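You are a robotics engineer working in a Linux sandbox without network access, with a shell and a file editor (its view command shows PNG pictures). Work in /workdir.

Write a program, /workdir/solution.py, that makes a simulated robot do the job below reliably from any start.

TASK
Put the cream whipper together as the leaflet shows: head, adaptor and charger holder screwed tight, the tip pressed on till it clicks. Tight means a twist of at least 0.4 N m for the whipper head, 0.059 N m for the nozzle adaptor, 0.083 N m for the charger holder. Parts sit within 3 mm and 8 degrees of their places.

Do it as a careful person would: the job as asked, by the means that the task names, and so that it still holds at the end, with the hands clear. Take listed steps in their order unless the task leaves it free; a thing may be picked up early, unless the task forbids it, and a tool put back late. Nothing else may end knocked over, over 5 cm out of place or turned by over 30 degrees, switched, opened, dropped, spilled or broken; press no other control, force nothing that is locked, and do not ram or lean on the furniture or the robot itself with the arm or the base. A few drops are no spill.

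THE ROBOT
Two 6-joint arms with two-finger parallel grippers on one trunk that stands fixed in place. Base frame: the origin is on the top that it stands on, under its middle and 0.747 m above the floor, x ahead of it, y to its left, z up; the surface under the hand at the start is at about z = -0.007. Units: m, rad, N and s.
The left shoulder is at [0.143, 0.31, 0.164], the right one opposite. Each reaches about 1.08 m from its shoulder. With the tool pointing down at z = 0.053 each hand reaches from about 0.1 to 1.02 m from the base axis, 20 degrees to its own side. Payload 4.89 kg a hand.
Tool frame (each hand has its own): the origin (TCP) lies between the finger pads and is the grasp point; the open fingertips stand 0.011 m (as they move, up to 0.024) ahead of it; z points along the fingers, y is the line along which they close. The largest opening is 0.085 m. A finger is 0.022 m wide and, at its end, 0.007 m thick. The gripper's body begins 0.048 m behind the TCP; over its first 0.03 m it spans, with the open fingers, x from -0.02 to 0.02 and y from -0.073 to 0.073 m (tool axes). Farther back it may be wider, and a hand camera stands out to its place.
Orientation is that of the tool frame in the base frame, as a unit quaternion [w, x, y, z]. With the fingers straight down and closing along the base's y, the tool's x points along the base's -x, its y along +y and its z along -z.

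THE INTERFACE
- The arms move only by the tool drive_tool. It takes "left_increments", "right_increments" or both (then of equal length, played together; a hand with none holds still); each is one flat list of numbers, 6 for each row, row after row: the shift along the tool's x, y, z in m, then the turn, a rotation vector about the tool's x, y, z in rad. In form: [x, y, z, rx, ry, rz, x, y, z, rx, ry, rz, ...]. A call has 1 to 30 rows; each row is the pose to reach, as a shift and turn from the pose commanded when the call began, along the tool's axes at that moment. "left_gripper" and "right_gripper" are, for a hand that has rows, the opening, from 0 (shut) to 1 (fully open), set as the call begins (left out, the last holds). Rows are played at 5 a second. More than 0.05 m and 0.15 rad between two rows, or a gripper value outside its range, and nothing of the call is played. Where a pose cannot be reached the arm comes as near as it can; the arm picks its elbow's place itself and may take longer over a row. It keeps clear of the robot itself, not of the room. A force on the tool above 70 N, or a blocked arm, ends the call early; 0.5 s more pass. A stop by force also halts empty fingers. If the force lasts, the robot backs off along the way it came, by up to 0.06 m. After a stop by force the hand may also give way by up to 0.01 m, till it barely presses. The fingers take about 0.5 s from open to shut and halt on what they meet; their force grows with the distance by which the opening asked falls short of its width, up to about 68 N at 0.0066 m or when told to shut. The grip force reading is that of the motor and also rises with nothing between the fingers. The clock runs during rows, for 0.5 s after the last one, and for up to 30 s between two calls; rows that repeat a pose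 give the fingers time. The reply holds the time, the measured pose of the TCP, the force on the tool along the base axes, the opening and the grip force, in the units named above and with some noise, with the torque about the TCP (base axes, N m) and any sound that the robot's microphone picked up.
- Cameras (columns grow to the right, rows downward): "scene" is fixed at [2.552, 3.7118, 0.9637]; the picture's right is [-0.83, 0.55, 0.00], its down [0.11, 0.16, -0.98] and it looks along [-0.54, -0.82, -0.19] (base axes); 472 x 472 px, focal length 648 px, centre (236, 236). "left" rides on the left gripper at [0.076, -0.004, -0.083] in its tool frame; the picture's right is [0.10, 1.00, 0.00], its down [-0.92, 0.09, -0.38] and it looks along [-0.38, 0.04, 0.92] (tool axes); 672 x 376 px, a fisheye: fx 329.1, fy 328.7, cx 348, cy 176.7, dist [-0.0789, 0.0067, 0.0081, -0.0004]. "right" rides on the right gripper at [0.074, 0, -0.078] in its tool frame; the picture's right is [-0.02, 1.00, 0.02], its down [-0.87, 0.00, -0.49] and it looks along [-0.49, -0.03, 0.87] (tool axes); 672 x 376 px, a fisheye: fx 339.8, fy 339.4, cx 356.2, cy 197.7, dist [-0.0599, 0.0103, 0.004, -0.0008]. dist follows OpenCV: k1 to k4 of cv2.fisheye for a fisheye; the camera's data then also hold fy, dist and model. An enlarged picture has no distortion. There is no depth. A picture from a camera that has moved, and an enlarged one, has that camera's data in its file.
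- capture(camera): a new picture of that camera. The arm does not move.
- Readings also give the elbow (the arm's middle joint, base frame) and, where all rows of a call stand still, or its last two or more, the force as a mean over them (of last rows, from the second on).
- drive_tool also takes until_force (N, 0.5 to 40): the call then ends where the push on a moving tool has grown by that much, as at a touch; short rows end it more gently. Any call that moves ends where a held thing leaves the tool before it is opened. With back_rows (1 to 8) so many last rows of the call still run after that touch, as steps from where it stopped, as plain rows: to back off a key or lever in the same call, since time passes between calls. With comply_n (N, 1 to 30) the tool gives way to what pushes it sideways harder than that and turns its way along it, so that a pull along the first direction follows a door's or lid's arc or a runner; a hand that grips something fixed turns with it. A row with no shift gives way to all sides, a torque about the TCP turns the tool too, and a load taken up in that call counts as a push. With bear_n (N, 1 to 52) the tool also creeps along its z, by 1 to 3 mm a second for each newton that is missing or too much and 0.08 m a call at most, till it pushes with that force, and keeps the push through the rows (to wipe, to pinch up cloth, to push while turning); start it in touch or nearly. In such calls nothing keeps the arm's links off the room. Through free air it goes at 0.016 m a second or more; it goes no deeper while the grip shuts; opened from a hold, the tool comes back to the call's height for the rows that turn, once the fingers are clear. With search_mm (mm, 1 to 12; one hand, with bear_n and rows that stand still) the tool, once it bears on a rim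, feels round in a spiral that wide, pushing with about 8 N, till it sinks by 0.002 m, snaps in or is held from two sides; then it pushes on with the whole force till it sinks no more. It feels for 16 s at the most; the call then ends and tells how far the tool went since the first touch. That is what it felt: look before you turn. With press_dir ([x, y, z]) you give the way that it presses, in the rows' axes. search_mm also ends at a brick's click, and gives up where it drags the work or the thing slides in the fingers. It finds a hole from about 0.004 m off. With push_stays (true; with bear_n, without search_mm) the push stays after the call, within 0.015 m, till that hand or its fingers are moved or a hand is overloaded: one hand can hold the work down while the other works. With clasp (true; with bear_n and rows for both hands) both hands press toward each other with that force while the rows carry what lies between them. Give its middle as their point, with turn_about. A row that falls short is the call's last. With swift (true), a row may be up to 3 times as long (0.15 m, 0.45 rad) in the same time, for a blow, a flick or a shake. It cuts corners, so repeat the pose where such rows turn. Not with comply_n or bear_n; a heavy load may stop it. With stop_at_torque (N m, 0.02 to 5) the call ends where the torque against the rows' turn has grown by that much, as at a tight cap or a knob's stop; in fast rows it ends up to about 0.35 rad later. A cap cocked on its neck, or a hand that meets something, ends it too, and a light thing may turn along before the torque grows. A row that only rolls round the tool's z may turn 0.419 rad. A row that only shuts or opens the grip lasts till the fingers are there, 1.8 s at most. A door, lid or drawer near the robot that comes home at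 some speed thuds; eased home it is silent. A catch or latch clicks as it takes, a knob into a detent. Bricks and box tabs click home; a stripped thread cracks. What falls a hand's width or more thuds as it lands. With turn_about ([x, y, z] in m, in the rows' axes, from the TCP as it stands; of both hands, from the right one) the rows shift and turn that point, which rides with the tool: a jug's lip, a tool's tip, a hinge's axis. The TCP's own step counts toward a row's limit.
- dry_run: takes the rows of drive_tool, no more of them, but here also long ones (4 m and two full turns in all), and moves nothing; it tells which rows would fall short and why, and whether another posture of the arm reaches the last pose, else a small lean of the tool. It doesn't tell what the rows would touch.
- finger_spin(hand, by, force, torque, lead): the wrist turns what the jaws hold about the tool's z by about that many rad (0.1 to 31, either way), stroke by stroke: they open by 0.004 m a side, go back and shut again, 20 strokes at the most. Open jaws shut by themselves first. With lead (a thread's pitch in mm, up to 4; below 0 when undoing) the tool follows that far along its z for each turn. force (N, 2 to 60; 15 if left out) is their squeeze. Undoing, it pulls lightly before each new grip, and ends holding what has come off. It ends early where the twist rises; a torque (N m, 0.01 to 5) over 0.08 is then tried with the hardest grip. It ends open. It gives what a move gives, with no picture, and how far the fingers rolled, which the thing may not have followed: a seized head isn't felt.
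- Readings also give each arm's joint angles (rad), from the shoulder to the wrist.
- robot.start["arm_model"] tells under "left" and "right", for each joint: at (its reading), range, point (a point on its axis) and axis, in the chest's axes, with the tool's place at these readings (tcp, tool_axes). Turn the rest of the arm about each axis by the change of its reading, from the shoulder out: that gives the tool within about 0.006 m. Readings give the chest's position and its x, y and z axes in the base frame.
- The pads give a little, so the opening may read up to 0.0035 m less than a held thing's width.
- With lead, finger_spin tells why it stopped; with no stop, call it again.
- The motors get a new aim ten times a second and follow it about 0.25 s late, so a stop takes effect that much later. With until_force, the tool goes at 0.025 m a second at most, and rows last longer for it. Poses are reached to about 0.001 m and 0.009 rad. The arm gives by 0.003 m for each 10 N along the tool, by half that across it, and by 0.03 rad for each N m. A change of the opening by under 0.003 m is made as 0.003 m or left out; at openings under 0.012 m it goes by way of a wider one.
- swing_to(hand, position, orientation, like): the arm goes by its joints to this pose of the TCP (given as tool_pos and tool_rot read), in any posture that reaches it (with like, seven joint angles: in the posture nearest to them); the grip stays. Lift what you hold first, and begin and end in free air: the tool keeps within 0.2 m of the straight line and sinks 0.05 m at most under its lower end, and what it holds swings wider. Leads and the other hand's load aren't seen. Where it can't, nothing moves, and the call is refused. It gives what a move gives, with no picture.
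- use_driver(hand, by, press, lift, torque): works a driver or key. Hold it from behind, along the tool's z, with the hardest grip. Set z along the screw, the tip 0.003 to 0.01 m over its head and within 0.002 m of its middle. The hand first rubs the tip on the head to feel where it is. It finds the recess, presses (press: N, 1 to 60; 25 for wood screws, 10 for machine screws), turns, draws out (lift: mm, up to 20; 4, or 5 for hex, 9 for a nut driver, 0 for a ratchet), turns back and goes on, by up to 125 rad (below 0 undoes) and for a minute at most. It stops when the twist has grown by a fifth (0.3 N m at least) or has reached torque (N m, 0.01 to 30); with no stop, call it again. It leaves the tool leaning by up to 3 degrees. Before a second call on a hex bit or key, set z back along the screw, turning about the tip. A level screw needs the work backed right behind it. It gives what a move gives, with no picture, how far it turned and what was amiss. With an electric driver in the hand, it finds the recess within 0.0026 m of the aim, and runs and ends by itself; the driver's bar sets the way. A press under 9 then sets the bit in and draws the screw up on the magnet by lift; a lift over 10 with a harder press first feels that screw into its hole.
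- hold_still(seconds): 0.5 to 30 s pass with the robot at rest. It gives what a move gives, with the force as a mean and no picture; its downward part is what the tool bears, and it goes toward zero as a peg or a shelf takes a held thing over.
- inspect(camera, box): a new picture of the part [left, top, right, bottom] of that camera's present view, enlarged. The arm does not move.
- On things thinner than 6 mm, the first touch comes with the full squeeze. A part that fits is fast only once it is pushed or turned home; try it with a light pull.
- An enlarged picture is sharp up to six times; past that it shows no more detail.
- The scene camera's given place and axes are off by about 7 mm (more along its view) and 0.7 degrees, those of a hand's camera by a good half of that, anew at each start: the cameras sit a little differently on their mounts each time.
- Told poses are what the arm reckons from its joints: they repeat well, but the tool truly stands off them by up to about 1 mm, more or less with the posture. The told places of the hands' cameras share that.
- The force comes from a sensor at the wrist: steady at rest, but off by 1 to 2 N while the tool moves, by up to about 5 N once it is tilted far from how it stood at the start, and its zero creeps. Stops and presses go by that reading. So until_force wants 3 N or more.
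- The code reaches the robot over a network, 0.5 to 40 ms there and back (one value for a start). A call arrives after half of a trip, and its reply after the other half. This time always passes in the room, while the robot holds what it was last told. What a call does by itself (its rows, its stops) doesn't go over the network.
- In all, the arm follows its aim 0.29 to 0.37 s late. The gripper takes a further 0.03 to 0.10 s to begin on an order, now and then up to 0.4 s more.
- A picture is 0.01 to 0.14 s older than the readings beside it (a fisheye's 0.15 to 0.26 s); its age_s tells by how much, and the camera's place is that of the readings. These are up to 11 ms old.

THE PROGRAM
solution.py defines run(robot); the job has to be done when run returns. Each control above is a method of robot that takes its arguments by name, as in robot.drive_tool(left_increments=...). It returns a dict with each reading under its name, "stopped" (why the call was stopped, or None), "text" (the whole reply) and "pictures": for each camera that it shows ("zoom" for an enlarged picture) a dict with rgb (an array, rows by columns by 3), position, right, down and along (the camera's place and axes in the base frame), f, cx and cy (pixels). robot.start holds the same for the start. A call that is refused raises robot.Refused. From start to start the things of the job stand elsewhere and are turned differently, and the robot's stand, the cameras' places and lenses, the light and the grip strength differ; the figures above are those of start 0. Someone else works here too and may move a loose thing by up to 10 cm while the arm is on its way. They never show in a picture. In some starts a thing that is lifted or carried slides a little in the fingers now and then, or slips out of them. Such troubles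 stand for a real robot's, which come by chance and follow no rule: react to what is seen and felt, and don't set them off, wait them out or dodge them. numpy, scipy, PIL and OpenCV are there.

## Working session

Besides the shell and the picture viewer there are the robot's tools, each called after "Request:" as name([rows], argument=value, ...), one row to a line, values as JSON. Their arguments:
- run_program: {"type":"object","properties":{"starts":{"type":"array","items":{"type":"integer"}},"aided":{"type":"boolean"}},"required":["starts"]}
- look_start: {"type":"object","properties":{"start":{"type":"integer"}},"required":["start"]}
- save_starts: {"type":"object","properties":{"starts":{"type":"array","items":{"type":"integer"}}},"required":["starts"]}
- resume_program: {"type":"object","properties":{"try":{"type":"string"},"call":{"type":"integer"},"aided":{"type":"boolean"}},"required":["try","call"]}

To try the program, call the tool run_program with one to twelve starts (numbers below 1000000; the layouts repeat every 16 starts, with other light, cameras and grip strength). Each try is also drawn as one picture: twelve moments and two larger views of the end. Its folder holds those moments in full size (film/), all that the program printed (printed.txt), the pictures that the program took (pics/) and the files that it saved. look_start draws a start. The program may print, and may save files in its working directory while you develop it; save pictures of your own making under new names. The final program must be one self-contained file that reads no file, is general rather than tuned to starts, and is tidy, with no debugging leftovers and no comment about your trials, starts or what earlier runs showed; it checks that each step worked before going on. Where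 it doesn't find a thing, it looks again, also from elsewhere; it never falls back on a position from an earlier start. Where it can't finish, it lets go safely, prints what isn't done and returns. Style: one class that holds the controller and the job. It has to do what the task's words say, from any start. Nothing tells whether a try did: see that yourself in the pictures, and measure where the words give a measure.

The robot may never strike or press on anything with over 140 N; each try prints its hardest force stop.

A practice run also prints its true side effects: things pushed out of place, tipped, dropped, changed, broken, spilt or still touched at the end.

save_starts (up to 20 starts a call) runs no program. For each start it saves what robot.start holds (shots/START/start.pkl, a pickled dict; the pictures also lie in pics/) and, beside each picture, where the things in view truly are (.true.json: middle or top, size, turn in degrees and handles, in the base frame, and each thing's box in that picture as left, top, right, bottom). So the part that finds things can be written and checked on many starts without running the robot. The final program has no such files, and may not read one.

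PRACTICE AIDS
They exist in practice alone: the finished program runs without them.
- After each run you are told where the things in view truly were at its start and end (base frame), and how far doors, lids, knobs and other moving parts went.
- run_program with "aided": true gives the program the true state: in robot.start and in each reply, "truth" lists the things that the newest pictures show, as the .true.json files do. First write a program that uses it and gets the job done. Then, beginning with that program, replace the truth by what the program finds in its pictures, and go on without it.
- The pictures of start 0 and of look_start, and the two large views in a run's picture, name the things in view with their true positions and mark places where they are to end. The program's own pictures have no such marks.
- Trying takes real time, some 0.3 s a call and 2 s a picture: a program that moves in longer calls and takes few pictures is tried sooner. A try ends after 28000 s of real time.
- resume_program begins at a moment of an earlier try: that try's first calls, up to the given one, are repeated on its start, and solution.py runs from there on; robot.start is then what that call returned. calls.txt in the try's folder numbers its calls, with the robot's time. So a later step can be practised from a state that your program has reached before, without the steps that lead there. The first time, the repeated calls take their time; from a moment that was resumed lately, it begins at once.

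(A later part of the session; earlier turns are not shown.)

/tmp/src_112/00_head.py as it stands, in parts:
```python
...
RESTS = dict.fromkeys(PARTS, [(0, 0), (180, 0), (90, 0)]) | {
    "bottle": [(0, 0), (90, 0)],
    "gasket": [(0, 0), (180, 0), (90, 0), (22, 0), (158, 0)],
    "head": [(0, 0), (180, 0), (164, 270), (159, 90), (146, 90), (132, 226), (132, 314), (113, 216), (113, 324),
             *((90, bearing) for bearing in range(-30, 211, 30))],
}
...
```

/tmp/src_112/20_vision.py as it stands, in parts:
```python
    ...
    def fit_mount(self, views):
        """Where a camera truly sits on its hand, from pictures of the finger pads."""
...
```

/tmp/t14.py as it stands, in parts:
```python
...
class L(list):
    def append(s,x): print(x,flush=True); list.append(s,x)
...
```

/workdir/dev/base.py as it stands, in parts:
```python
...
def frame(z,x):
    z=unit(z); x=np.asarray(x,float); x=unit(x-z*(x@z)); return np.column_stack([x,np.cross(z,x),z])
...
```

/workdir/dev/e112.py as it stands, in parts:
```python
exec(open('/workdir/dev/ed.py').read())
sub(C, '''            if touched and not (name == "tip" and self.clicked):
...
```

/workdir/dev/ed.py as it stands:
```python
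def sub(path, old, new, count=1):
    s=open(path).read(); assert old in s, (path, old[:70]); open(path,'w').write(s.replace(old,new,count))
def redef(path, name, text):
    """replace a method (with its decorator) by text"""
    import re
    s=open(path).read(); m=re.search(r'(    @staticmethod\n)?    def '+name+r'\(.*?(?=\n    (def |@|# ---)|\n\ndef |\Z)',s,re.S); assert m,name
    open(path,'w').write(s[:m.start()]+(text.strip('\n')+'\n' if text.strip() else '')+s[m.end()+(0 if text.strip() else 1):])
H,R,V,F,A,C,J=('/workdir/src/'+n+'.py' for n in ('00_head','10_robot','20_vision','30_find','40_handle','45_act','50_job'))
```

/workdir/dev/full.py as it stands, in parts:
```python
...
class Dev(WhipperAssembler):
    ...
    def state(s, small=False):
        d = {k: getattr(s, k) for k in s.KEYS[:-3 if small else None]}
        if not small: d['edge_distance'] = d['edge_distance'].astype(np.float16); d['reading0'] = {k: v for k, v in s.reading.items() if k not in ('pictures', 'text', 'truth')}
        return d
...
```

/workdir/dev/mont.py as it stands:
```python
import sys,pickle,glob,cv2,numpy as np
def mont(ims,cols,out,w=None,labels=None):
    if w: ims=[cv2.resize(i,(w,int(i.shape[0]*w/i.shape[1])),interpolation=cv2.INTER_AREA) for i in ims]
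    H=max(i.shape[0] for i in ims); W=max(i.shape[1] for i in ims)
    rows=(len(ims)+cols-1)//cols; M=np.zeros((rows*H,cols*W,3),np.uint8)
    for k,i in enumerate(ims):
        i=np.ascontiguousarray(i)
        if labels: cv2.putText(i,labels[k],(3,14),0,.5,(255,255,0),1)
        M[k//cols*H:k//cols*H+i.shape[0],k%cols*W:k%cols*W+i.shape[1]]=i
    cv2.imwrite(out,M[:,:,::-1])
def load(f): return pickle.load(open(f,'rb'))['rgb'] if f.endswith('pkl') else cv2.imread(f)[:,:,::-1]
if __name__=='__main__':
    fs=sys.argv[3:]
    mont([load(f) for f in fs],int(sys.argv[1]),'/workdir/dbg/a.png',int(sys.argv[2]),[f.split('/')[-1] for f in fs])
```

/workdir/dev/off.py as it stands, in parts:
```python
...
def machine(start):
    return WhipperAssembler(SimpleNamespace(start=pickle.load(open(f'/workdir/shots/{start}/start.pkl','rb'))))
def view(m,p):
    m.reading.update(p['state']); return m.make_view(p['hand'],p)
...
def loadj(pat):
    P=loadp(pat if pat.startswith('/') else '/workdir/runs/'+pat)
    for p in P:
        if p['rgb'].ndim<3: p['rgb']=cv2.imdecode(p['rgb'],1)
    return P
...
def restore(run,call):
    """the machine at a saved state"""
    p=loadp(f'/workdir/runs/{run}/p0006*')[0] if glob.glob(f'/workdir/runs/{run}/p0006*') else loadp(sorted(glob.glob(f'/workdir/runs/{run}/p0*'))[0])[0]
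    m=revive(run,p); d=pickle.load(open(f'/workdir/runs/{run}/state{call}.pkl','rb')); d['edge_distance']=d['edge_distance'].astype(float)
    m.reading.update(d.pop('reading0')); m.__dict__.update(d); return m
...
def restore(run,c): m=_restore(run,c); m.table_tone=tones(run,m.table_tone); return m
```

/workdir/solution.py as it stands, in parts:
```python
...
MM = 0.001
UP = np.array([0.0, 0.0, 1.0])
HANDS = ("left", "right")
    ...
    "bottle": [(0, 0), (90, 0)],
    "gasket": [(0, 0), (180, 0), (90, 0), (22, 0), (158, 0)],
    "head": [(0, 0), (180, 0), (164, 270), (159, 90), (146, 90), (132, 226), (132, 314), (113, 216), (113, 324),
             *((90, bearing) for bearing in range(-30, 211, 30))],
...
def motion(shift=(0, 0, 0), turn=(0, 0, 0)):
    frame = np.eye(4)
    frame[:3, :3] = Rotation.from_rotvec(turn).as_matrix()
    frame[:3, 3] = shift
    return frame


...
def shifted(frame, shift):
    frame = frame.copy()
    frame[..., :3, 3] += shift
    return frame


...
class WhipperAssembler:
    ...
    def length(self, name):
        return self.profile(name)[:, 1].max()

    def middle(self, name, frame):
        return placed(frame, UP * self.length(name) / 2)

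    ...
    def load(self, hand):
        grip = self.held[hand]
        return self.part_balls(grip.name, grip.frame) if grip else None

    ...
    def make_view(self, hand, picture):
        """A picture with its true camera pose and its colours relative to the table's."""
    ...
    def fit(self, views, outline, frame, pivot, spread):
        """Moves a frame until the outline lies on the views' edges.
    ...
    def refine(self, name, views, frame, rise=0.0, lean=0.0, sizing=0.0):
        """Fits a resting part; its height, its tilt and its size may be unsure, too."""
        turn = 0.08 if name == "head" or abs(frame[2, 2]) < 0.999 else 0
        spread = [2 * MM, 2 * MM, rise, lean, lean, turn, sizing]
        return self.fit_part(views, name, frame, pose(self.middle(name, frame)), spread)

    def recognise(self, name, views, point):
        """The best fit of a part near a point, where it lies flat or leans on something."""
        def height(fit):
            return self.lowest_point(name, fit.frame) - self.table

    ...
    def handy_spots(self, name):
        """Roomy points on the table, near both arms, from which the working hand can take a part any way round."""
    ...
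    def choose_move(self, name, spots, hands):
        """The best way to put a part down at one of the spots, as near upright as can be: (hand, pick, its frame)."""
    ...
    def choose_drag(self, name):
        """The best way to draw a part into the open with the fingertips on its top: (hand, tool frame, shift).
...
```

View /workdir/dbg/a.png

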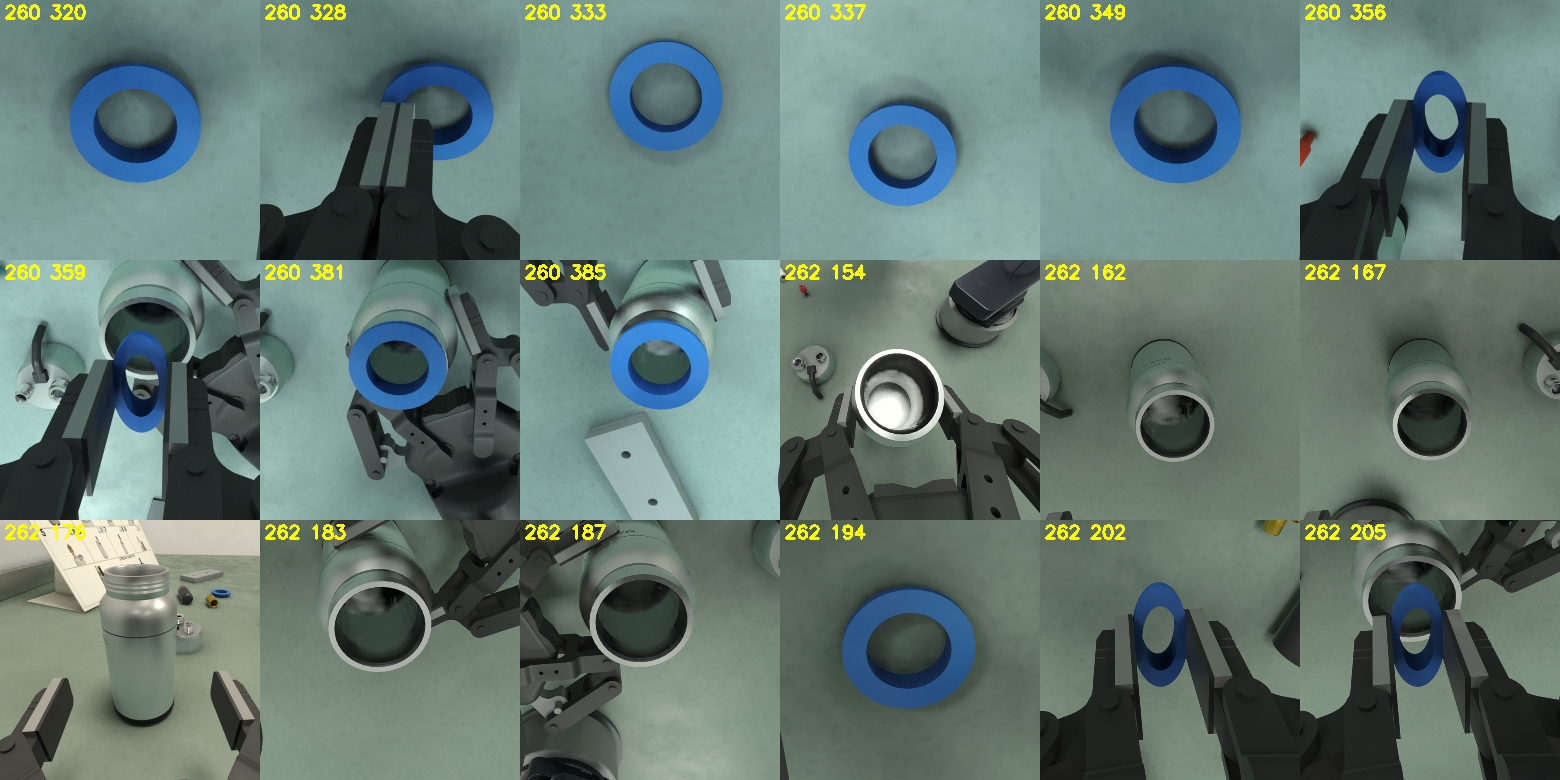

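View /workdir/dbg/b.png

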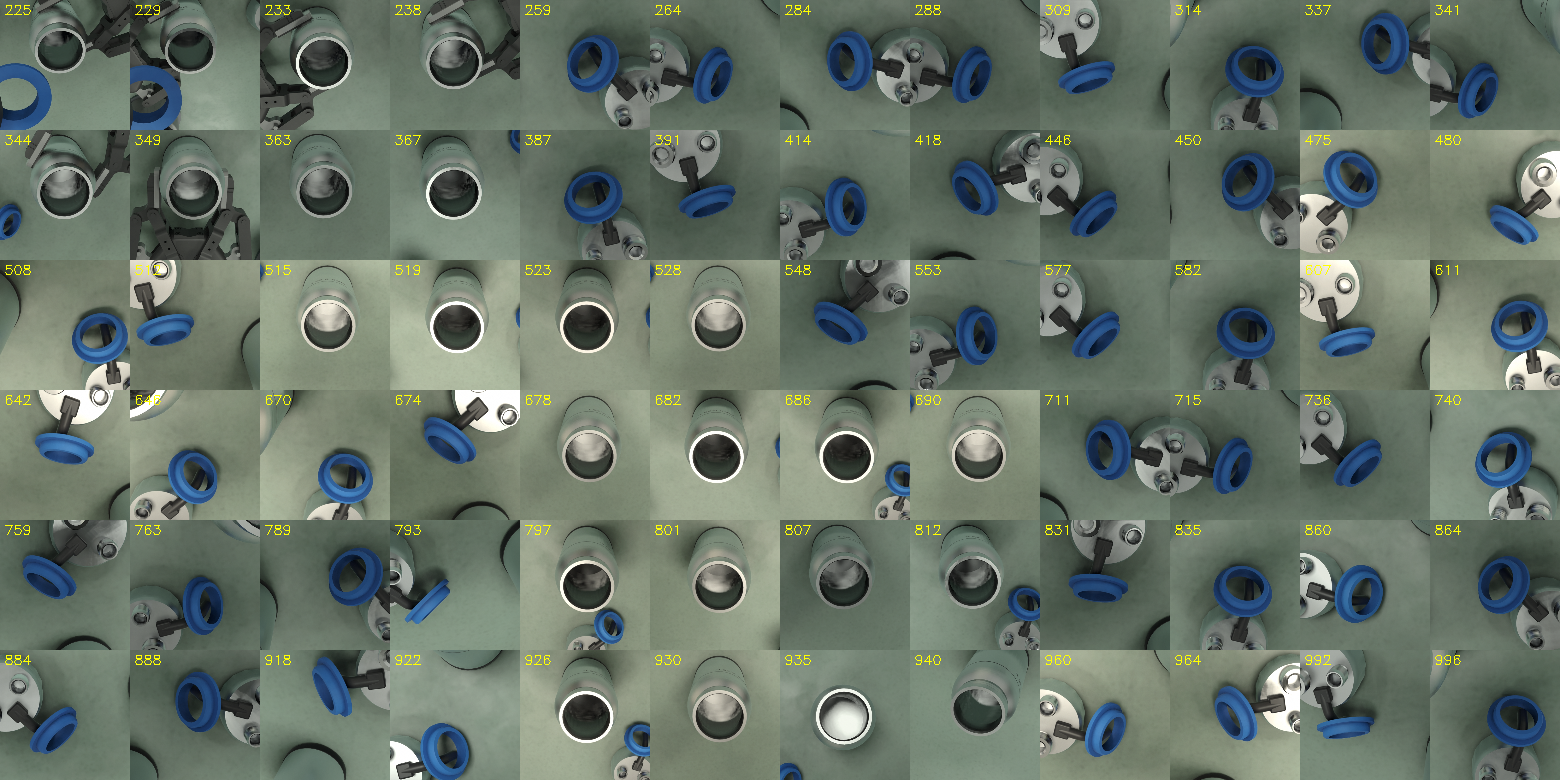

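```bash
cd /workdir/runs; for d in 109_* 112_*; do echo $d $(stat -c %y $d/solution.py | cut -c12-19) $(ls -tr $d/pics/* | head -1 | xargs stat -c %y | cut -c12-19) $(stat -c %y $d/printed.txt | cut -c12-19) $(stat -c %y $d/film.png | cut -c12-19); done; stat -c '%n %y' 113*/* 111*/*; cd ..; grep -n "def rough_matches" -A48 src/30_find.py | cut -d- -f2-; grep -n "RESTS" src/*.py; grep -n "def zoom(" -A22 src/*.py | cut -d- -f3-;  grep -n "def view_of\|def view(" -A22 src/*.py | cut -d- -f3-; ls -t dev | head -8; cat runs/112_start262/pics/259_zoom.json
```

```text
109_start247 08:11:55 00:00:00 08:56:32 00:00:00
109_start248 08:11:56 00:00:00 08:58:55 00:00:00
109_start249 08:11:54 00:00:00 09:01:51 00:00:00
109_start250 08:11:26 00:00:00 09:00:09 00:00:00
109_start251 08:11:23 00:00:00 09:05:44 00:00:00
109_start252 08:11:26 00:00:00 08:58:06 00:00:00
109_start253 08:11:56 00:00:00 09:00:49 00:00:00
109_start254 08:12:24 00:00:00 09:04:35 00:00:00
109_start255 08:12:25 00:00:00 08:59:01 00:00:00
109_start256 08:11:25 00:00:00 08:54:20 00:00:00
112_start257 10:19:16 00:00:00 11:21:10 00:00:00
112_start258 10:18:41 00:00:00 11:46:42 00:00:00
112_start259 10:19:16 00:00:00 11:23:04 00:00:00
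112_start260 10:19:16 00:00:00 11:16:52 00:00:00
112_start261 10:19:15 00:00:00 11:11:20 00:00:00
112_start262 10:19:48 00:00:00 10:57:10 00:00:00
112_start263 10:18:41 00:00:00 11:10:43 00:00:00
112_start264 10:18:39 00:00:00 11:22:52 00:00:00
112_start265 10:18:41 00:00:00 11:14:51 00:00:00
112_start266 10:19:48 00:00:00 11:11:56 00:00:00
113_start260/calls.txt 1970-01-01 00:00:00.000000000 +0000
113_start260/film 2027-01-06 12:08:06.979451504 +0000
113_start260/film.png 1970-01-01 00:00:00.000000000 +0000
113_start260/printed.txt 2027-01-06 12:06:41.027448363 +0000
113_start260/solution.py 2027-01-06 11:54:46.905486399 +0000
111_start248/calls.txt 1970-01-01 00:00:00.000000000 +0000
111_start248/film 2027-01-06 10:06:36.459185042 +0000
111_start248/film.png 1970-01-01 00:00:00.000000000 +0000
111_start248/printed.txt 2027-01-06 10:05:59.903183706 +0000
111_start248/solution.py 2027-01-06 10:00:17.661811568 +0000
217:    def rough_matches(self, name, views, point):
        """A few different resting frames near a point in which a part's outline best matches the views' edges."""
        steps = np.arange(-15, 16) * (3 if name == "bottle" else 1.5) * MM
        shifts = grid(steps, steps, [0, 0.007, 0.014])
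        maps = [self.edge_maps(name, view) for view in views]
        matches = []
        for frame in shifted(np.array(self.attitudes(name)), point):
            score, sized = np.zeros(len(shifts)), frame @ np.diag([MM * self.scale] * 3 + [1])
            for view, edges in zip(views, maps):
                points, tangents, _, _ = self.outline(self.solids(name), view, sized)
                points, tangents = points[::2], tangents[::2]
                pixels = self.project(view, points)
                x, y = (self.project(view, points + 0.01 * tangents) - pixels).T
                direction = np.round(np.arctan2(-x, y) * 8 / np.pi).astype(int) % 8
                slopes = np.array([self.project(view, points + MM * axis) - pixels for axis in np.eye(3)]) / MM
                cells = np.clip((pixels + np.tensordot(shifts, slopes, 1) + 3.5) / 3, 0, view.size // 3 + 1).astype(int)
                score += edges[direction, cells[..., 1], cells[..., 0]].sum(1) / (len(points) + 10)
            score *= np.where(shifts[:, 2] > 0, 0.85, 1)
            matches.append((score.max(), shifted(frame, shifts[np.argmax(score)])))
        chosen = [frame for _, frame in matches[:2 * (name != "head")]]
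        for _, frame in sorted(matches, key=lambda match: -match[0]):
            if all(np.abs(frame - other)[:3, :3].max() > 0.2 for other in chosen):
                chosen.append(frame)
        return chosen[:5]

    def refine(self, name, views, frame, rise=0.0, lean=0.0, sizing=0.0):
        """Fits a resting part; its height, its tilt and its size may be unsure, too."""
        turn = 0.08 if name == "head" or abs(frame[2, 2]) < 0.999 else 0
        spread = [2 * MM, 2 * MM, rise, lean, lean, turn, sizing]
        return self.fit_part(views, name, frame, pose(self.middle(name, frame)), spread)

    def recognise(self, name, views, point):
        """The best fit of a part near a point, where it lies flat or leans on something."""
        def height(fit):
            return self.lowest_point(name, fit.frame) - self.table

        sizing = 0.03 if name == "gasket" and "bottle" not in self.parts else 0
        fits = [self.refine(name, views, frame, sizing=sizing) for frame in self.rough_matches(name, views, point)]
        flat = max(fits, key=lambda fit: fit.quality * (1 if height(fit) < 3 * MM else 0.85))
        leaning = self.refine(name, views, flat.frame, 2 * MM, 0.1, sizing)
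        if height(leaning) < -3 * MM or 0.8 * leaning.quality < flat.quality:
            return flat
        if height(leaning) < 3.5 * MM:
            leaning.frame = shifted(leaning.frame, -UP * height(leaning))
        return leaning

    def examine(self, name, point, best=0.0):
        """Looks closely at a place and notes the part if it shows better than so far; gives how well it has shown."""
        if name == "bottle" and "head" in self.fitted:
src/00_head.py:73:RESTS = dict.fromkeys(PARTS, [(0, 0), (180, 0), (90, 0)]) | {
src/30_find.py:194:        for tilt, bearing in np.radians(RESTS[name]):
src/20_vision.py:30:    def zoom(self, hand, point, radius):
        """An enlarged picture of a ball round the point."""
        camera = self.tool(hand) @ self.mount[hand]
        middle = self.project(SimpleNamespace(camera=camera, lens=self.lens[hand]), point)
        half = max(self.lens[hand]["f"] * radius / np.linalg.norm(point - camera[:3, 3]), 45)
        middle = np.clip(middle, 20, PICTURE - 20)
        box = np.clip([middle - half, middle + half], 0, PICTURE).astype(int).ravel().tolist()
        return self.make_view(hand, self.call("inspect", camera=hand, box=box)["pictures"]["zoom"])

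    @staticmethod
    def project(view, points):
        lens, local = view.lens, seen_from(view.camera, points)
        if "dist" in lens:
            across = np.hypot(local[..., 0], local[..., 1]) + 1e-12
            angle = np.minimum(np.arctan2(across, local[..., 2]), 1.6)
            gain = angle * np.polyval([*lens["dist"][::-1], 1], angle ** 2) / across
        else:
            gain = 1 / np.maximum(local[..., 2], 1e-3)
        focal = [lens["f"], lens.get("fy", lens["f"])]
        return local[..., :2] * gain[..., None] * focal + [lens["cx"] - 0.5, lens["cy"] - 0.5]

    @staticmethod
    def sample(image, pixels, outside=None):
full.py
e112.py
c248.py
g110.py
pm.py
e111.py
r108.py
t230.py
{"position": [0.3327, 0.0134, 0.2401], "right": [0.4234, -0.9055, 0.0269], "down": [-0.8501, -0.3869, 0.3572], "along": [-0.313, -0.1741, -0.9337], "f": 1596.7, "cx": 258.8, "cy": 392.9, "age_s": 0.232}
```

```bash
cd /workdir/dev; cat c248.py; sed -n 188,204p ../src/30_find.py; grep -n "def choose_move" -A32 ../src/40_handle.py | cut -d- -f2-; cat fk.sh two.sh; grep -n "RESTS\|environ" fake.py
```

```text
exec(open('off.py').read())
import json
m=restore('110_start248',196)
def V(n):
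    p=json.load(open(f'/workdir/runs/109_start248/pics/{n}_zoom.json')); p['rgb']=cv2.imread(f'/workdir/runs/109_start248/pics/{n}_zoom.png')[...,::-1]; return m.make_view('left',p)
ims=[]
for pair in ((222,227),(247,252)):
    vs=[V(n) for n in pair]
    for d in ((0,0,0),(0,-2,0),(0,-4,0),(1,2,1),(-2,1,-1)):
        F=shifted(m.parts['gasket'],np.array(d)*MM); out=[]
        for k in range(3):
            fit=m.refine('gasket',vs,F,MM,0.05); F=fit.frame; out.append('%.2f %.1fdeg'%(fit.quality,np.degrees(np.hypot(*F[:2,2]))))
        print(pair,d,out,F[:3,3]*1e3)
                return views
        raise RuntimeError("no camera gets near enough")

    def attitudes(self, name):
        """The ways in which a part can come to rest, as frames with its middle over the origin."""
        frames = []
        for tilt, bearing in np.radians(RESTS[name]):
            up = np.sin(tilt) * heading(bearing) + np.cos(tilt) * UP
            frame = np.linalg.inv(pose(UP * self.length(name) / 2, up, (0.1, 1, 0.2)))
            frame = shifted(frame, -UP * self.lowest_point(name, frame))
            turns = 1 if name != "head" and abs(frame[2, 2]) > 0.99 else 18 if name in ("head", "gasket") else 60
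            frames += [motion(turn=UP * angle) @ frame for angle in np.arange(turns) * 2 * np.pi / turns]
        return frames

    def edge_maps(self, name, view):
        """For eight directions, a reduced picture of how near an edge is that might be the part's."""
        def reduced(image):
214:    def choose_move(self, name, spots, hands):
        """The best way to put a part down at one of the spots, as near upright as can be: (hand, pick, its frame)."""
        frame = self.parts[name]
        best, chosen = -np.inf, None
        for hand in hands:
            balls = np.vstack([self.close_round(name), self.standing_by(OTHER[hand], frame[:3, 3])])
            grips = self.free_grips(hand, name, balls)
            if abs(frame[2, 2]) < 0.3 and name not in ("bottle", "head"):
                grips += self.free_grips(hand, name, balls, by_ends=True)
            favour = self.random.normal() * 3 * self.variety
            options = [(score + favour - cost, pick, turn) for score, _, pick in grips
                       for cost, turn in self.ways_down(name, pick)]
            for score, pick, turn in sorted(options, key=lambda option: -option[0]):
                if score < best + 0.1:
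                    break
                ease, stand = self.choose_stand(hand, name, pick, turn, spots, balls)
                if score + ease > best:
                    best, chosen = score + ease, (hand, pick, stand)
        return chosen

    def crest(self, name, bias):
        """Of the highest points of a part, the one nearest to their middle plus a bias."""
        ring, skin = heading(np.arange(36) * np.pi / 18), []
        for solid, local in self.solids(name):
            section = np.linspace(PROFILES[solid][:-1], PROFILES[solid][1:], 9).reshape(-1, 1, 2)
            skin.append(placed(local, section[..., :1] * ring + section[..., 1:] * UP).reshape(-1, 3))
        skin = placed(self.parts[name], np.vstack(skin) * MM * self.scale)
        top = skin[skin[:, 2] > skin[:, 2].max() - 0.4 * MM]
        return top[np.argmin(np.linalg.norm(top - top.mean(0) - bias, axis=1))]

    def way_out(self, name):
        """The shift that best frees a part, in two pieces: one by which it slides and one by which it rolls."""
        own, feet = self.part_balls(name, self.parts[name]), [SHOULDER * MIRROR[hand] * [1, 1, 0] for hand in HANDS]
#!/bin/bash
cd /workdir/dev; export OMP_NUM_THREADS=1 OPENBLAS_NUM_THREADS=1
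(timeout ${T:-560} python3 fake.py 0 "$@" > /tmp/f0.txt 2>&1 & timeout ${T:-560} python3 fake.py 1 "$@" > /tmp/f1.txt 2>&1; wait)
cat /tmp/f0.txt /tmp/f1.txt | sed 's/relocate<relocate<//g; s/<add\]/]/g; s/067_start//; s/| reloc bottle -> ([^)]*) 1.0//' > /tmp/f.txt
#!/bin/bash
cd /workdir/dev; export OMP_NUM_THREADS=1 OPENBLAS_NUM_THREADS=1; a=(); b=(); i=0
for w in "$@"; do if ((i++%2)); then b+=($w); else a+=($w); fi; done
(timeout ${T:-560} python3 t20.py "${a[@]}" > /tmp/f0.txt 2>&1 & timeout ${T:-560} python3 t20.py "${b[@]}" > /tmp/f1.txt 2>&1; wait)
cat /tmp/f0.txt /tmp/f1.txt | sed 's/relocate<relocate<//g; s/<add\]/]/g; s/067_start//; s/| reloc bottle -> ([^)]*) 1.0//; s/ -> ([^)]*) [-0-9.]*//g; s/| reloc //g' > /tmp/f.txt
65:        if who=='set_on' and s.rng.random()<float(os.environ.get('MISS',0)): s.lower(h,s.foot_above(h,0)-.0025); return True
```

```bash
cd /workdir/dev; cat off.py | head -30; ls -d ../runs/*_start{246,230,214,198,182,166} 2>/dev/null; ls ../runs/106_start246/*.pkl; cat > e114.py <<'EOF'
exec(open('/workdir/dev/ed.py').read())
sub(H, '''    "gasket": [(0, 0), (180, 0), (90, 0), (22, 0), (158, 0)],
''', '''    "gasket": [(tilt, 0) for tilt in (0, 180, 90, 22, 158, 45, 135, 68, 112)],
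''')
EOF
python e114.py; cat ../src/[0-5]*.py > ../solution.py
cat > g262.py <<'EOF'
exec(open('off.py').read())
import json,glob,time,re
n0=min(int(re.findall(r'state(\d+)',f)[0]) for f in glob.glob('/workdir/runs/106_start246/state*.pkl'))
m=restore('106_start246',n0); print('table',m.table,'scale',m.scale,{k:np.round(v[:3,3],3) for k,v in m.parts.items()})
old=m.table; m.table=-0.0042; m.scale=1.02
for k in m.parts: m.parts[k]=shifted(m.parts[k],UP*(m.table-old))
del m.parts['gasket']
def V(n):
    p=json.load(open(f'/workdir/runs/112_start262/pics/{n}_zoom.json')); p['rgb']=cv2.imread(f'/workdir/runs/112_start262/pics/{n}_zoom.png')[...,::-1]; return m.make_view('right',p)
for pair in ((259,264),(284,288),(309,314),(387,391)):
    t=time.time(); fit=m.recognise('gasket',[V(n) for n in pair],np.array([0.274,-0.028,m.table]))
    print(pair,'q %.2f all %.2f tilt %.0f'%(fit.quality,fit.all_round,np.degrees(np.arccos(fit.frame[2,2]))),np.round(m.middle('gasket',fit.frame),4),'%.1fs'%(time.time()-t),flush=True)
m.parts['gasket']=fit.frame
t=time.time(); mv=m.choose_move('gasket',m.handy_spots('gasket'),HANDS); print('move',mv and (mv[0],np.round(mv[1],2),np.round(mv[2][:3,2:],2)),time.time()-t)
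if not mv: print('drag',m.choose_drag('gasket'))
EOF
timeout 150 python g262.py
```

```text
"""offline harness"""
import glob,pickle,time,sys
exec(''.join(open(f).read() for f in sorted(glob.glob('/workdir/src/[0-9]*.py'))))
from mont import mont
np.set_printoptions(precision=4,suppress=True,linewidth=170)
def loadp(pat): return [pickle.load(open(f,'rb')) for f in sorted(glob.glob(pat))]
def machine(start):
    return WhipperAssembler(SimpleNamespace(start=pickle.load(open(f'/workdir/shots/{start}/start.pkl','rb'))))
def view(m,p):
    m.reading.update(p['state']); return m.make_view(p['hand'],p)
def draw(m,v,pts,im=None,col=(255,0,255)):
    im=np.ascontiguousarray(v.lens['rgb'][...,:3]).copy() if im is None else im
    for u in m.project(v,pts):
        if np.all(abs(u)<3000): cv2.circle(im,tuple(int(x) for x in np.round(u*8)),10,col,-1,cv2.LINE_AA,3)
    return im
def drawpart(m,v,name,F,im=None,col=(255,0,255),s=None):
    return draw(m,v,m.outline(m.solids(name),v,F@np.diag([MM*(s or m.scale)]*3+[1]))[0],im,col)
def loadj(pat):
    P=loadp(pat if pat.startswith('/') else '/workdir/runs/'+pat)
    for p in P:
        if p['rgb'].ndim<3: p['rgb']=cv2.imdecode(p['rgb'],1)
    return P
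def revive(run,p):
    """the machine as it was when picture p was taken"""
    import re
    m=machine(0); fs=sorted(glob.glob(f'/workdir/runs/{run}/state*.pkl'),key=lambda f:int(re.findall(r'state(\d+)',f)[0]))
    if fs: d=pickle.load(open(fs[0],'rb')); d['edge_distance']=d['edge_distance'].astype(float); m.__dict__.update(d)
    m.__dict__.update(p['me']); m.reading.update(p['state'])
    for h in HANDS:
        for f in sorted(glob.glob(f'/workdir/runs/{run}/p*calibrate*.pkl')):
../runs/088_start182
../runs/093_start230
../runs/097_start230
../runs/098_start230
../runs/101_start230
../runs/106_start246
../runs/107_start230
../runs/107_start246
../runs/106_start246/p0006_calibrate_.pkl
../runs/106_start246/p0007_calibrate_.pkl
../runs/106_start246/p0010_calibrate_.pkl
../runs/106_start246/p0013_calibrate_.pkl
../runs/106_start246/p0016_calibrate_.pkl
../runs/106_start246/p0019_calibrate_.pkl
../runs/106_start246/p0022_calibrate_.pkl
../runs/106_start246/p0023_calibrate_.pkl
../runs/106_start246/p0025_calibrate_.pkl
../runs/106_start246/p0026_calibrate_.pkl
../runs/106_start246/p0029_calibrate_.pkl
../runs/106_start246/p0032_calibrate_.pkl
../runs/106_start246/p0035_calibrate_.pkl
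../runs/106_start246/p0038_calibrate_.pkl
../runs/106_start246/p0041_calibrate_.pkl
../runs/106_start246/p0042_calibrate_.pkl
../runs/106_start246/p0051_examine_gasket.pkl
../runs/106_start246/p0055_examine_gasket.pkl
../runs/106_start246/p0059_examine_piston.pkl
../runs/106_start246/p0063_examine_piston.pkl
../runs/106_start246/p0067_examine_adaptor.pkl
../runs/106_start246/p0071_examine_adaptor.pkl
../runs/106_start246/p0075_examine_charger.pkl
../runs/106_start246/p0079_examine_charger.pkl
../runs/106_start246/p0083_examine_bottle.pkl
../runs/106_start246/p0087_examine_bottle.pkl
../runs/106_start246/p0091_examine_holder.pkl
../runs/106_start246/p0095_examine_holder.pkl
../runs/106_start246/p0099_examine_tip.pkl
../runs/106_start246/p0103_examine_tip.pkl
../runs/106_start246/p0107_examine_head.pkl
../runs/106_start246/p0111_examine_head.pkl
../runs/106_start246/p0117_sight_bottle.pkl
../runs/106_start246/p0124_measure_grip_bottle.pkl
../runs/106_start246/p0127_measure_grip_bottle.pkl
../runs/106_start246/p0134_examine_bottle.pkl
../runs/106_start246/p0138_examine_bottle.pkl
../runs/106_start246/p0147_sight_bottle.pkl
../runs/106_start246/p0153_measure_bottle.pkl
../runs/106_start246/p0157_measure_bottle.pkl
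../runs/106_start246/p0163_sight_gasket.pkl
../runs/106_start246/p0170_measure_grip_gasket.pkl
../runs/106_start246/p0173_measure_grip_gasket.pkl
../runs/106_start246/p0176_measure_grip_gasket.pkl
../runs/106_start246/p0195_x_check.pkl
../runs/106_start246/p0198_measure_bottle.pkl
../runs/106_start246/p0202_measure_bottle.pkl
../runs/106_start246/p0206_sight_head.pkl
../runs/106_start246/p0213_measure_grip_head.pkl
../runs/106_start246/p0216_measure_grip_head.pkl
../runs/106_start246/p0296_measure_head.pkl
../runs/106_start246/p0300_measure_head.pkl
../runs/106_start246/p0308_measure_head.pkl
../runs/106_start246/p0312_measure_head.pkl
../runs/106_start246/p0317_sight_piston.pkl
../runs/106_start246/p0324_measure_grip_piston.pkl
../runs/106_start246/p0327_measure_grip_piston.pkl
../runs/106_start246/p0345_measure_head.pkl
../runs/106_start246/p0349_measure_head.pkl
../runs/106_start246/p0353_sight_adaptor.pkl
../runs/106_start246/p0360_measure_grip_adaptor.pkl
../runs/106_start246/p0364_measure_grip_adaptor.pkl
../runs/106_start246/p0412_measure_head.pkl
../runs/106_start246/p0416_measure_head.pkl
../runs/106_start246/p0422_sight_charger.pkl
../runs/106_start246/p0429_measure_grip_charger.pkl
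../runs/106_start246/p0436_search_charger.pkl
../runs/106_start246/p0439_search_charger.pkl
../runs/106_start246/p0442_search_charger.pkl
../runs/106_start246/p0445_search_charger.pkl
../runs/106_start246/p0448_search_charger.pkl
../runs/106_start246/p0451_examine_charger.pkl
../runs/106_start246/p0455_examine_charger.pkl
../runs/106_start246/p0459_measure_head.pkl
../runs/106_start246/p0463_measure_head.pkl
../runs/106_start246/p0467_sight_charger.pkl
../runs/106_start246/p0474_measure_grip_charger.pkl
../runs/106_start246/p0478_measure_grip_charger.pkl
../runs/106_start246/p0491_measure_head.pkl
../runs/106_start246/p0495_measure_head.pkl
../runs/106_start246/p0501_sight_holder.pkl
../runs/106_start246/p0508_measure_grip_holder.pkl
../runs/106_start246/p0511_measure_grip_holder.pkl
../runs/106_start246/p0514_measure_grip_holder.pkl
../runs/106_start246/state111.pkl
../runs/106_start246/state195.pkl
../runs/106_start246/state305.pkl
../runs/106_start246/state342.pkl
../runs/106_start246/state409.pkl
../runs/106_start246/state429.pkl
../runs/106_start246/state488.pkl
../runs/106_start246/state876.pkl
table -0.004534962896273149 scale 1.0591064969420558 {'gasket': array([ 0.369, -0.323, -0.005]), 'piston': array([ 0.216, -0.235, -0.005]), 'adaptor': array([ 0.325, -0.237,  0.006]), 'charger': array([ 0.309, -0.434, -0.005]), 'bottle': array([ 0.198, -0.383, -0.005]), 'holder': array([ 0.434, -0.254,  0.008]), 'tip': array([ 0.237, -0.301,  0.004]), 'head': array([ 0.263, -0.078, -0.005])}
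(259, 264) q 0.19 all 0.18 tilt 26 [ 0.2742 -0.0385  0.008 ] 3.5s
(284, 288) q 0.18 all 0.15 tilt 45 [ 0.273  -0.0366  0.0119] 3.3s
(309, 314) q 0.30 all 0.25 tilt 125 [ 0.2786 -0.0335  0.0169] 3.3s
(387, 391) q 0.31 all 0.26 tilt 125 [ 0.2775 -0.035   0.0169] 3.3s
move ('right', array([[-0.23, -0.97,  0.08,  0.28],
       [-0.91,  0.24,  0.34, -0.04],
       [-0.35,  0.  , -0.94,  0.03],
       [ 0.  ,  0.  ,  0.  ,  1.  ]]), array([[-0.66,  0.38],
       [-0.56, -0.03],
       [ 0.5 ,  0.01]])) 4.038508415222168
```

```bash
cd /workdir/dev; sed -i 's/m.table=-0.0042; m.scale=1.02/m.table=-0.0045; m.scale=1.058/; s/((259,264),(284,288),(309,314),(387,391))/((259,264),(284,288),(309,314),(337,341),(414,418),(446,450),(387,391))/' g262.py
cat > gflat.py <<'EOF'
exec(open('off.py').read())
import json,re
new=list(RESTS['gasket']); old=[(0, 0), (180, 0), (90, 0), (22, 0), (158, 0)]
for st in range(235,247,2):
    run=f'106_start{st}'
    n0=min(int(re.findall(r'state(\d+)',f)[0]) for f in glob.glob(f'/workdir/runs/{run}/state*.pkl'))
    m=restore(run,n0); P=loadj(run+'/p*examine_gasket.pkl')[:2]; vs=[view(m,p) for p in P]; pt=np.r_[m.parts['gasket'][:2,3]+0.004,m.table]; s=m.scale
    m.parts={}; m.scale=1.03; out=[]
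    for R in (old,new):
        RESTS['gasket']=R; fit=m.recognise('gasket',vs,pt); out.append('q %.2f tilt %.0f scale %.3f'%(fit.all_round,np.degrees(np.arccos(min(1,fit.frame[2,2]))),fit.scale))
    print(st,'%.3f'%s,out,flush=True)
EOF
export OMP_NUM_THREADS=1; (timeout 100 python g262.py > /tmp/a.txt 2>&1 & timeout 100 python gflat.py > /tmp/b.txt 2>&1; wait); tail -n +2 /tmp/a.txt; cat /tmp/b.txt
```

```text
(259, 264) q 0.12 all 0.10 tilt 135 [ 0.2766 -0.0334  0.0155] 3.0s
(284, 288) q 0.13 all 0.10 tilt 45 [ 0.2722 -0.0361  0.0122] 3.2s
(309, 314) q 0.20 all 0.16 tilt 126 [ 0.2781 -0.0316  0.0173] 3.3s
(337, 341) q 0.13 all 0.07 tilt 45 [ 0.2722 -0.0364  0.0122] 3.2s
(414, 418) q 0.16 all 0.13 tilt 51 [ 0.2775 -0.0338  0.0131] 3.1s
(446, 450) q 0.14 all 0.11 tilt 116 [ 0.278  -0.0341  0.0186] 3.1s
(387, 391) q 0.19 all 0.15 tilt 126 [ 0.2775 -0.0323  0.0172] 3.2s
move ('right', array([[-0.33, -0.93,  0.13,  0.28],
       [-0.87,  0.36,  0.34, -0.04],
       [-0.36, -0.  , -0.93,  0.03],
       [ 0.  ,  0.  ,  0.  ,  1.  ]]), array([[-0.66,  0.38],
       [-0.56, -0.03],
       [ 0.5 ,  0.01]])) 4.061361312866211
Traceback (most recent call last):
  File "/workdir/dev/gflat.py", line 7, in <module>
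    m=restore(run,n0); P=loadj(run+'/p*examine_gasket.pkl')[:2]; vs=[view(m,p) for p in P]; pt=np.r_[m.parts['gasket'][:2,3]+0.004,m.table]; s=m.scale
                                                                                                     ~~~~~~~^^^^^^^^^^
KeyError: 'gasket'
```

Request:
save_starts(starts=[262])

```text
shots/262: start.pkl, pics/000_scene.true.json, pics/000_right.true.json, pics/000_left.true.json
```

```bash
cd /workdir/dev; grep -n "def make_view" -A16 ../src/20_vision.py | cut -d- -f2-; sed -n 1,33p ../src/10_robot.py; sed -n 30,50p off.py; ls ../runs/112_start262/pics/*zoom.png | head -7
```

```text
3:    def make_view(self, hand, picture):
        """A picture with its true camera pose and its colours relative to the table's."""
        tool = pose(picture["position"], picture["along"], picture["right"]) @ np.linalg.inv(self.told_mount[hand])
        rgb = picture["rgb"][..., :3].astype(np.float32)
        wide = "dist" in picture
        smooth = cv2.GaussianBlur(rgb, (0, 0), 0.7 if wide else 1.1)
        mix = np.array([[1, 0, 1 / 3], [-1, -1, 1 / 3], [0, 1, 1 / 3]], np.float32)
        view = SimpleNamespace(hand=hand, wide=wide, lens=picture, tool=tool, camera=tool @ self.mount[hand],
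                               opening=self.width(hand), colour=smooth @ mix * np.float32([1.2, 1.2, 1]),
                               tone=np.log(smooth + 12) @ mix, size=np.array(rgb.shape[1::-1]))
        if (hand, wide) in self.table_tone:
            self.balance(view)
        if wide:
            view.clear = ~self.robot_cover(view)
        return view

    def balance(self, view):
MAST = np.vstack([beads((0, 0, 0), (0, 0, 0.03), 0.057), beads((0, 0, 0.08), (-0.09, 0, 0.1), 0.048),
                  beads((-0.04, 0, 0.1), (-0.13, 0, 0.85), 0.042)])


class WhipperAssembler:
    """The controller and the job."""

    def __init__(self, robot):
        self.robot = robot
        self.reading = dict(robot.start)
        self.held = {hand: None for hand in HANDS}
        self.worker = self.helper = self.hold = self.site = None
        self.parts, self.last_seen = {}, {}
        self.fitted = {"bottle": np.eye(4)}
        self.random = np.random.default_rng(0)
        self.variety = 0.0
        self.clicked = False
        self.scale = 1.05
        self.table = -0.005
        self.edge_distance = np.zeros(MAP.shape[:2])
        self.walls = []
        self.leaflet = np.zeros((0, 4))
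        self.clutter = np.zeros((0, 4))
        self.lens, self.told_mount, self.mount, self.table_tone = {}, {}, {}, {}
        self.sections = {name: self.section(profile) for name, profile in PROFILES.items()}
        for hand in HANDS:
            picture = robot.start["pictures"].get(hand) or self.call("capture", camera=hand)["pictures"][hand]
            self.lens[hand] = {key: picture[key] for key in ("f", "fy", "cx", "cy", "dist") if key in picture}
            camera = pose(picture["position"], picture["along"], picture["right"])
            self.told_mount[hand] = self.mount[hand] = np.linalg.inv(self.tool(hand)) @ camera

    # ------------------------------------------------------------------ readings and plain moves

        for f in sorted(glob.glob(f'/workdir/runs/{run}/p*calibrate*.pkl')):
            c=pickle.load(open(f,'rb'))
            if c['hand']==h and 'dist' in c:
                r=dict(m.reading); m.reading.update(c['state']); m.told_mount[h]=np.linalg.inv(m.tool(h))@pose(c['position'],c['along'],c['right']); m.lens[h]={k:c[k] for k in ('f','fy','cx','cy','dist')}; m.reading=r; break
    return m
def restore(run,call):
    """the machine at a saved state"""
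    p=loadp(f'/workdir/runs/{run}/p0006*')[0] if glob.glob(f'/workdir/runs/{run}/p0006*') else loadp(sorted(glob.glob(f'/workdir/runs/{run}/p0*'))[0])[0]
    m=revive(run,p); d=pickle.load(open(f'/workdir/runs/{run}/state{call}.pkl','rb')); d['edge_distance']=d['edge_distance'].astype(float)
    m.reading.update(d.pop('reading0')); m.__dict__.update(d); return m
import os
def tones(run,old):
    """old runs: a stand-in for the enlarged pictures' table tone"""
    if not old or isinstance(next(iter(old)),tuple): return old
    f=f'/tmp/T{run}.pkl'
    if not os.path.exists(f):
        mix=np.array([[1,0,1/3],[-1,-1,1/3],[0,1,1/3]],np.float32); T={h:[] for h in HANDS}
        for g in sorted(glob.glob(f'/workdir/runs/{run}/p*examine*')+glob.glob(f'/workdir/runs/{run}/p*sight*')):
            p=loadj(g)[0]; T[p['hand']].append(np.median((np.log(p['rgb'][::8,::8].astype(np.float32)+12)@mix).reshape(-1,3),0))
        pickle.dump({h:np.median(t,0) for h,t in T.items() if t},open(f,'wb'))
    Z=pickle.load(open(f,'rb')); new={(h,True):t for h,t in old.items()}
../runs/112_start262/pics/007_zoom.png
../runs/112_start262/pics/008_zoom.png
../runs/112_start262/pics/028_zoom.png
../runs/112_start262/pics/030_zoom.png
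../runs/112_start262/pics/031_zoom.png
../runs/112_start262/pics/051_zoom.png
../runs/112_start262/pics/063_zoom.png
```

```bash
cd /workdir/dev; cat > g262.py <<'EOF'
exec(open('off.py').read())
import json
m=restore('106_start246',111); k=machine(262)
def P(n):
    p=json.load(open(f'/workdir/runs/112_start262/pics/{n:03d}_zoom.json')); p['rgb']=cv2.imread(f'/workdir/runs/112_start262/pics/{n:03d}_zoom.png')[...,::-1]; return p
for h,ns in (('left',(7,8)),('right',(30,31))): k.mount[h]=k.fit_mount([k.make_view(h,P(n)) for n in ns])
m.mount,m.told_mount,m.lens=k.mount,k.told_mount,k.lens
del m.parts['gasket']
for pair in ((259,264),(284,288),(309,314),(337,341),(414,418),(446,450),(387,391),(475,480))[int(sys.argv[1])::2]:
  for h in HANDS:
    fit=m.recognise('gasket',[m.make_view(h,P(n)) for n in pair],np.array([0.274,-0.028,m.table]))
    print(pair,h,'q %.2f all %.2f tilt %.0f'%(fit.quality,fit.all_round,np.degrees(np.arccos(fit.frame[2,2]))),np.round(m.middle('gasket',fit.frame),4),flush=True)
EOF
sed -i 's/range(235,247,2)/(237,240,243,246)/' gflat.py; sed -i "s/    m=restore(run,n0); P=/    m=restore(run,n0)\n    if 'gasket' not in m.parts: continue\n    P=/" gflat.py
export OMP_NUM_THREADS=1; (timeout 100 python g262.py 0 > /tmp/a.txt 2>&1 & timeout 100 python g262.py 1 > /tmp/c.txt 2>&1 & timeout 100 python gflat.py > /tmp/b.txt 2>&1; wait); cat /tmp/a.txt /tmp/c.txt /tmp/b.txt
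```

```text
(259, 264) left q 0.13 all 0.11 tilt 135 [ 0.2752 -0.0379  0.0155]
(259, 264) right q 0.50 all 0.48 tilt 126 [ 0.2759 -0.0321  0.0173]
(309, 314) left q 0.13 all 0.11 tilt 135 [ 0.2791 -0.036   0.0155]
(309, 314) right q 0.52 all 0.48 tilt 126 [ 0.2763 -0.0319  0.0173]
(414, 418) left q 0.12 all 0.11 tilt 135 [ 0.279  -0.0318  0.0155]
(414, 418) right q 0.26 all 0.23 tilt 54 [ 0.2747 -0.0374  0.0135]
(387, 391) left q 0.13 all 0.11 tilt 135 [ 0.277  -0.0373  0.0155]
(387, 391) right q 0.52 all 0.48 tilt 126 [ 0.276  -0.0321  0.0173]
(284, 288) left q 0.16 all 0.12 tilt 45 [ 0.2725 -0.0369  0.0122]
(284, 288) right q 0.32 all 0.25 tilt 54 [ 0.2747 -0.0373  0.0135]
(337, 341) left q 0.19 all 0.17 tilt 39 [ 0.272  -0.0373  0.011 ]
(337, 341) right q 0.26 all 0.21 tilt 54 [ 0.2747 -0.0374  0.0135]
(446, 450) left q 0.20 all 0.19 tilt 25 [ 0.2737 -0.0394  0.0077]
(446, 450) right q 0.48 all 0.46 tilt 126 [ 0.2761 -0.0319  0.0173]
(475, 480) left q 0.49 all 0.44 tilt 125 [ 0.2759 -0.0323  0.0173]
(475, 480) right q 0.32 all 0.27 tilt 126 [ 0.2707 -0.0316  0.0173]
237 1.047 ['q 0.40 tilt 0 scale 1.040', 'q 0.40 tilt 0 scale 1.040']
240 1.005 ['q 0.42 tilt 0 scale 1.004', 'q 0.42 tilt 0 scale 1.004']
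243 0.999 ['q 0.42 tilt 0 scale 1.004', 'q 0.42 tilt 0 scale 1.004']
246 1.059 ['q 0.66 tilt 0 scale 1.059', 'q 0.66 tilt 0 scale 1.059']
```

```bash
cd /workdir/dev; cat > e115.py <<'EOF'
exec(open('/workdir/dev/ed.py').read())
sub(F, '''        if height(leaning) < -3 * MM or 0.8 * leaning.quality < flat.quality:
''', '''        if name == "gasket" and abs(leaning.frame[2, 2]) < 0.95:
            turned_over = leaning.frame @ motion(UP * 1.7 * self.length(name), (np.pi, 0, 0))
            leaning = max(leaning, self.refine(name, views, turned_over, 2 * MM, 0.1), key=lambda fit: fit.quality)
        if height(leaning) < -3 * MM or 0.8 * leaning.quality < flat.quality:
''')
EOF
python e115.py; sed -i "s/for h in HANDS:$/for h in ['left' if pair[0]==475 else 'right']:/" g262.py
cat >> g262.py <<'EOF'
m.parts['gasket']=fit.frame; mv=m.choose_move('gasket',m.handy_spots('gasket'),HANDS); print('move',mv and (mv[0],np.round(mv[1][:3,2:],2).T,np.round(mv[2][:3,2:],2).T))
EOF
export OMP_NUM_THREADS=1; (timeout 100 python g262.py 0 > /tmp/a.txt 2>&1 & timeout 100 python g262.py 1 > /tmp/c.txt 2>&1 & timeout 100 python gflat.py > /tmp/b.txt 2>&1; wait); cat /tmp/a.txt /tmp/c.txt /tmp/b.txt; cd ..; cat src/[0-5]*.py > solution.py; python -m py_compile solution.py; awk 'length>120' solution.py; diff /tmp/final_112.py solution.py
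```

```text
(259, 264) right q 0.50 all 0.48 tilt 126 [ 0.2759 -0.0321  0.0173]
(309, 314) right q 0.52 all 0.48 tilt 126 [ 0.2763 -0.0319  0.0173]
(414, 418) right q 0.44 all 0.40 tilt 125 [ 0.2759 -0.0319  0.0173]
(387, 391) right q 0.52 all 0.48 tilt 126 [ 0.276  -0.0321  0.0173]
move ('right', array([[ 0.08,  0.34, -0.94],
       [ 0.27, -0.04,  0.03]]), array([[-0.66, -0.56,  0.5 ],
       [ 0.38, -0.03,  0.01]]))
(284, 288) right q 0.50 all 0.48 tilt 126 [ 0.276  -0.0319  0.0173]
(337, 341) right q 0.43 all 0.41 tilt 125 [ 0.2759 -0.032   0.0174]
(446, 450) right q 0.48 all 0.46 tilt 126 [ 0.2761 -0.0319  0.0173]
(475, 480) left q 0.49 all 0.44 tilt 125 [ 0.2759 -0.0323  0.0173]
move ('right', array([[ 0.08,  0.34, -0.94],
       [ 0.27, -0.04,  0.03]]), array([[-0.66, -0.56,  0.5 ],
       [ 0.38, -0.03,  0.01]]))
237 1.047 ['q 0.40 tilt 0 scale 1.040', 'q 0.40 tilt 0 scale 1.040']
240 1.005 ['q 0.42 tilt 0 scale 1.004', 'q 0.42 tilt 0 scale 1.004']
243 0.999 ['q 0.42 tilt 0 scale 1.004', 'q 0.42 tilt 0 scale 1.004']
246 1.059 ['q 0.66 tilt 0 scale 1.059', 'q 0.66 tilt 0 scale 1.059']
75c75
<     "gasket": [(0, 0), (180, 0), (90, 0), (22, 0), (158, 0)],
---
>     "gasket": [(tilt, 0) for tilt in (0, 180, 90, 22, 158, 45, 135, 68, 112)],
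1169a1170,1172
>         if name == "gasket" and abs(leaning.frame[2, 2]) < 0.95:
>             turned_over = leaning.frame @ motion(UP * 1.7 * self.length(name), (np.pi, 0, 0))
>             leaning = max(leaning, self.refine(name, views, turned_over, 2 * MM, 0.1), key=lambda fit: fit.quality)
```

```bash
cd /workdir; cp solution.py /tmp/final_114.py; rm -rf /tmp/src_114; cp -r src /tmp/src_114
tail -3 solution.py
```

```text
def run(robot):
    WhipperAssembler(robot).assemble()
```

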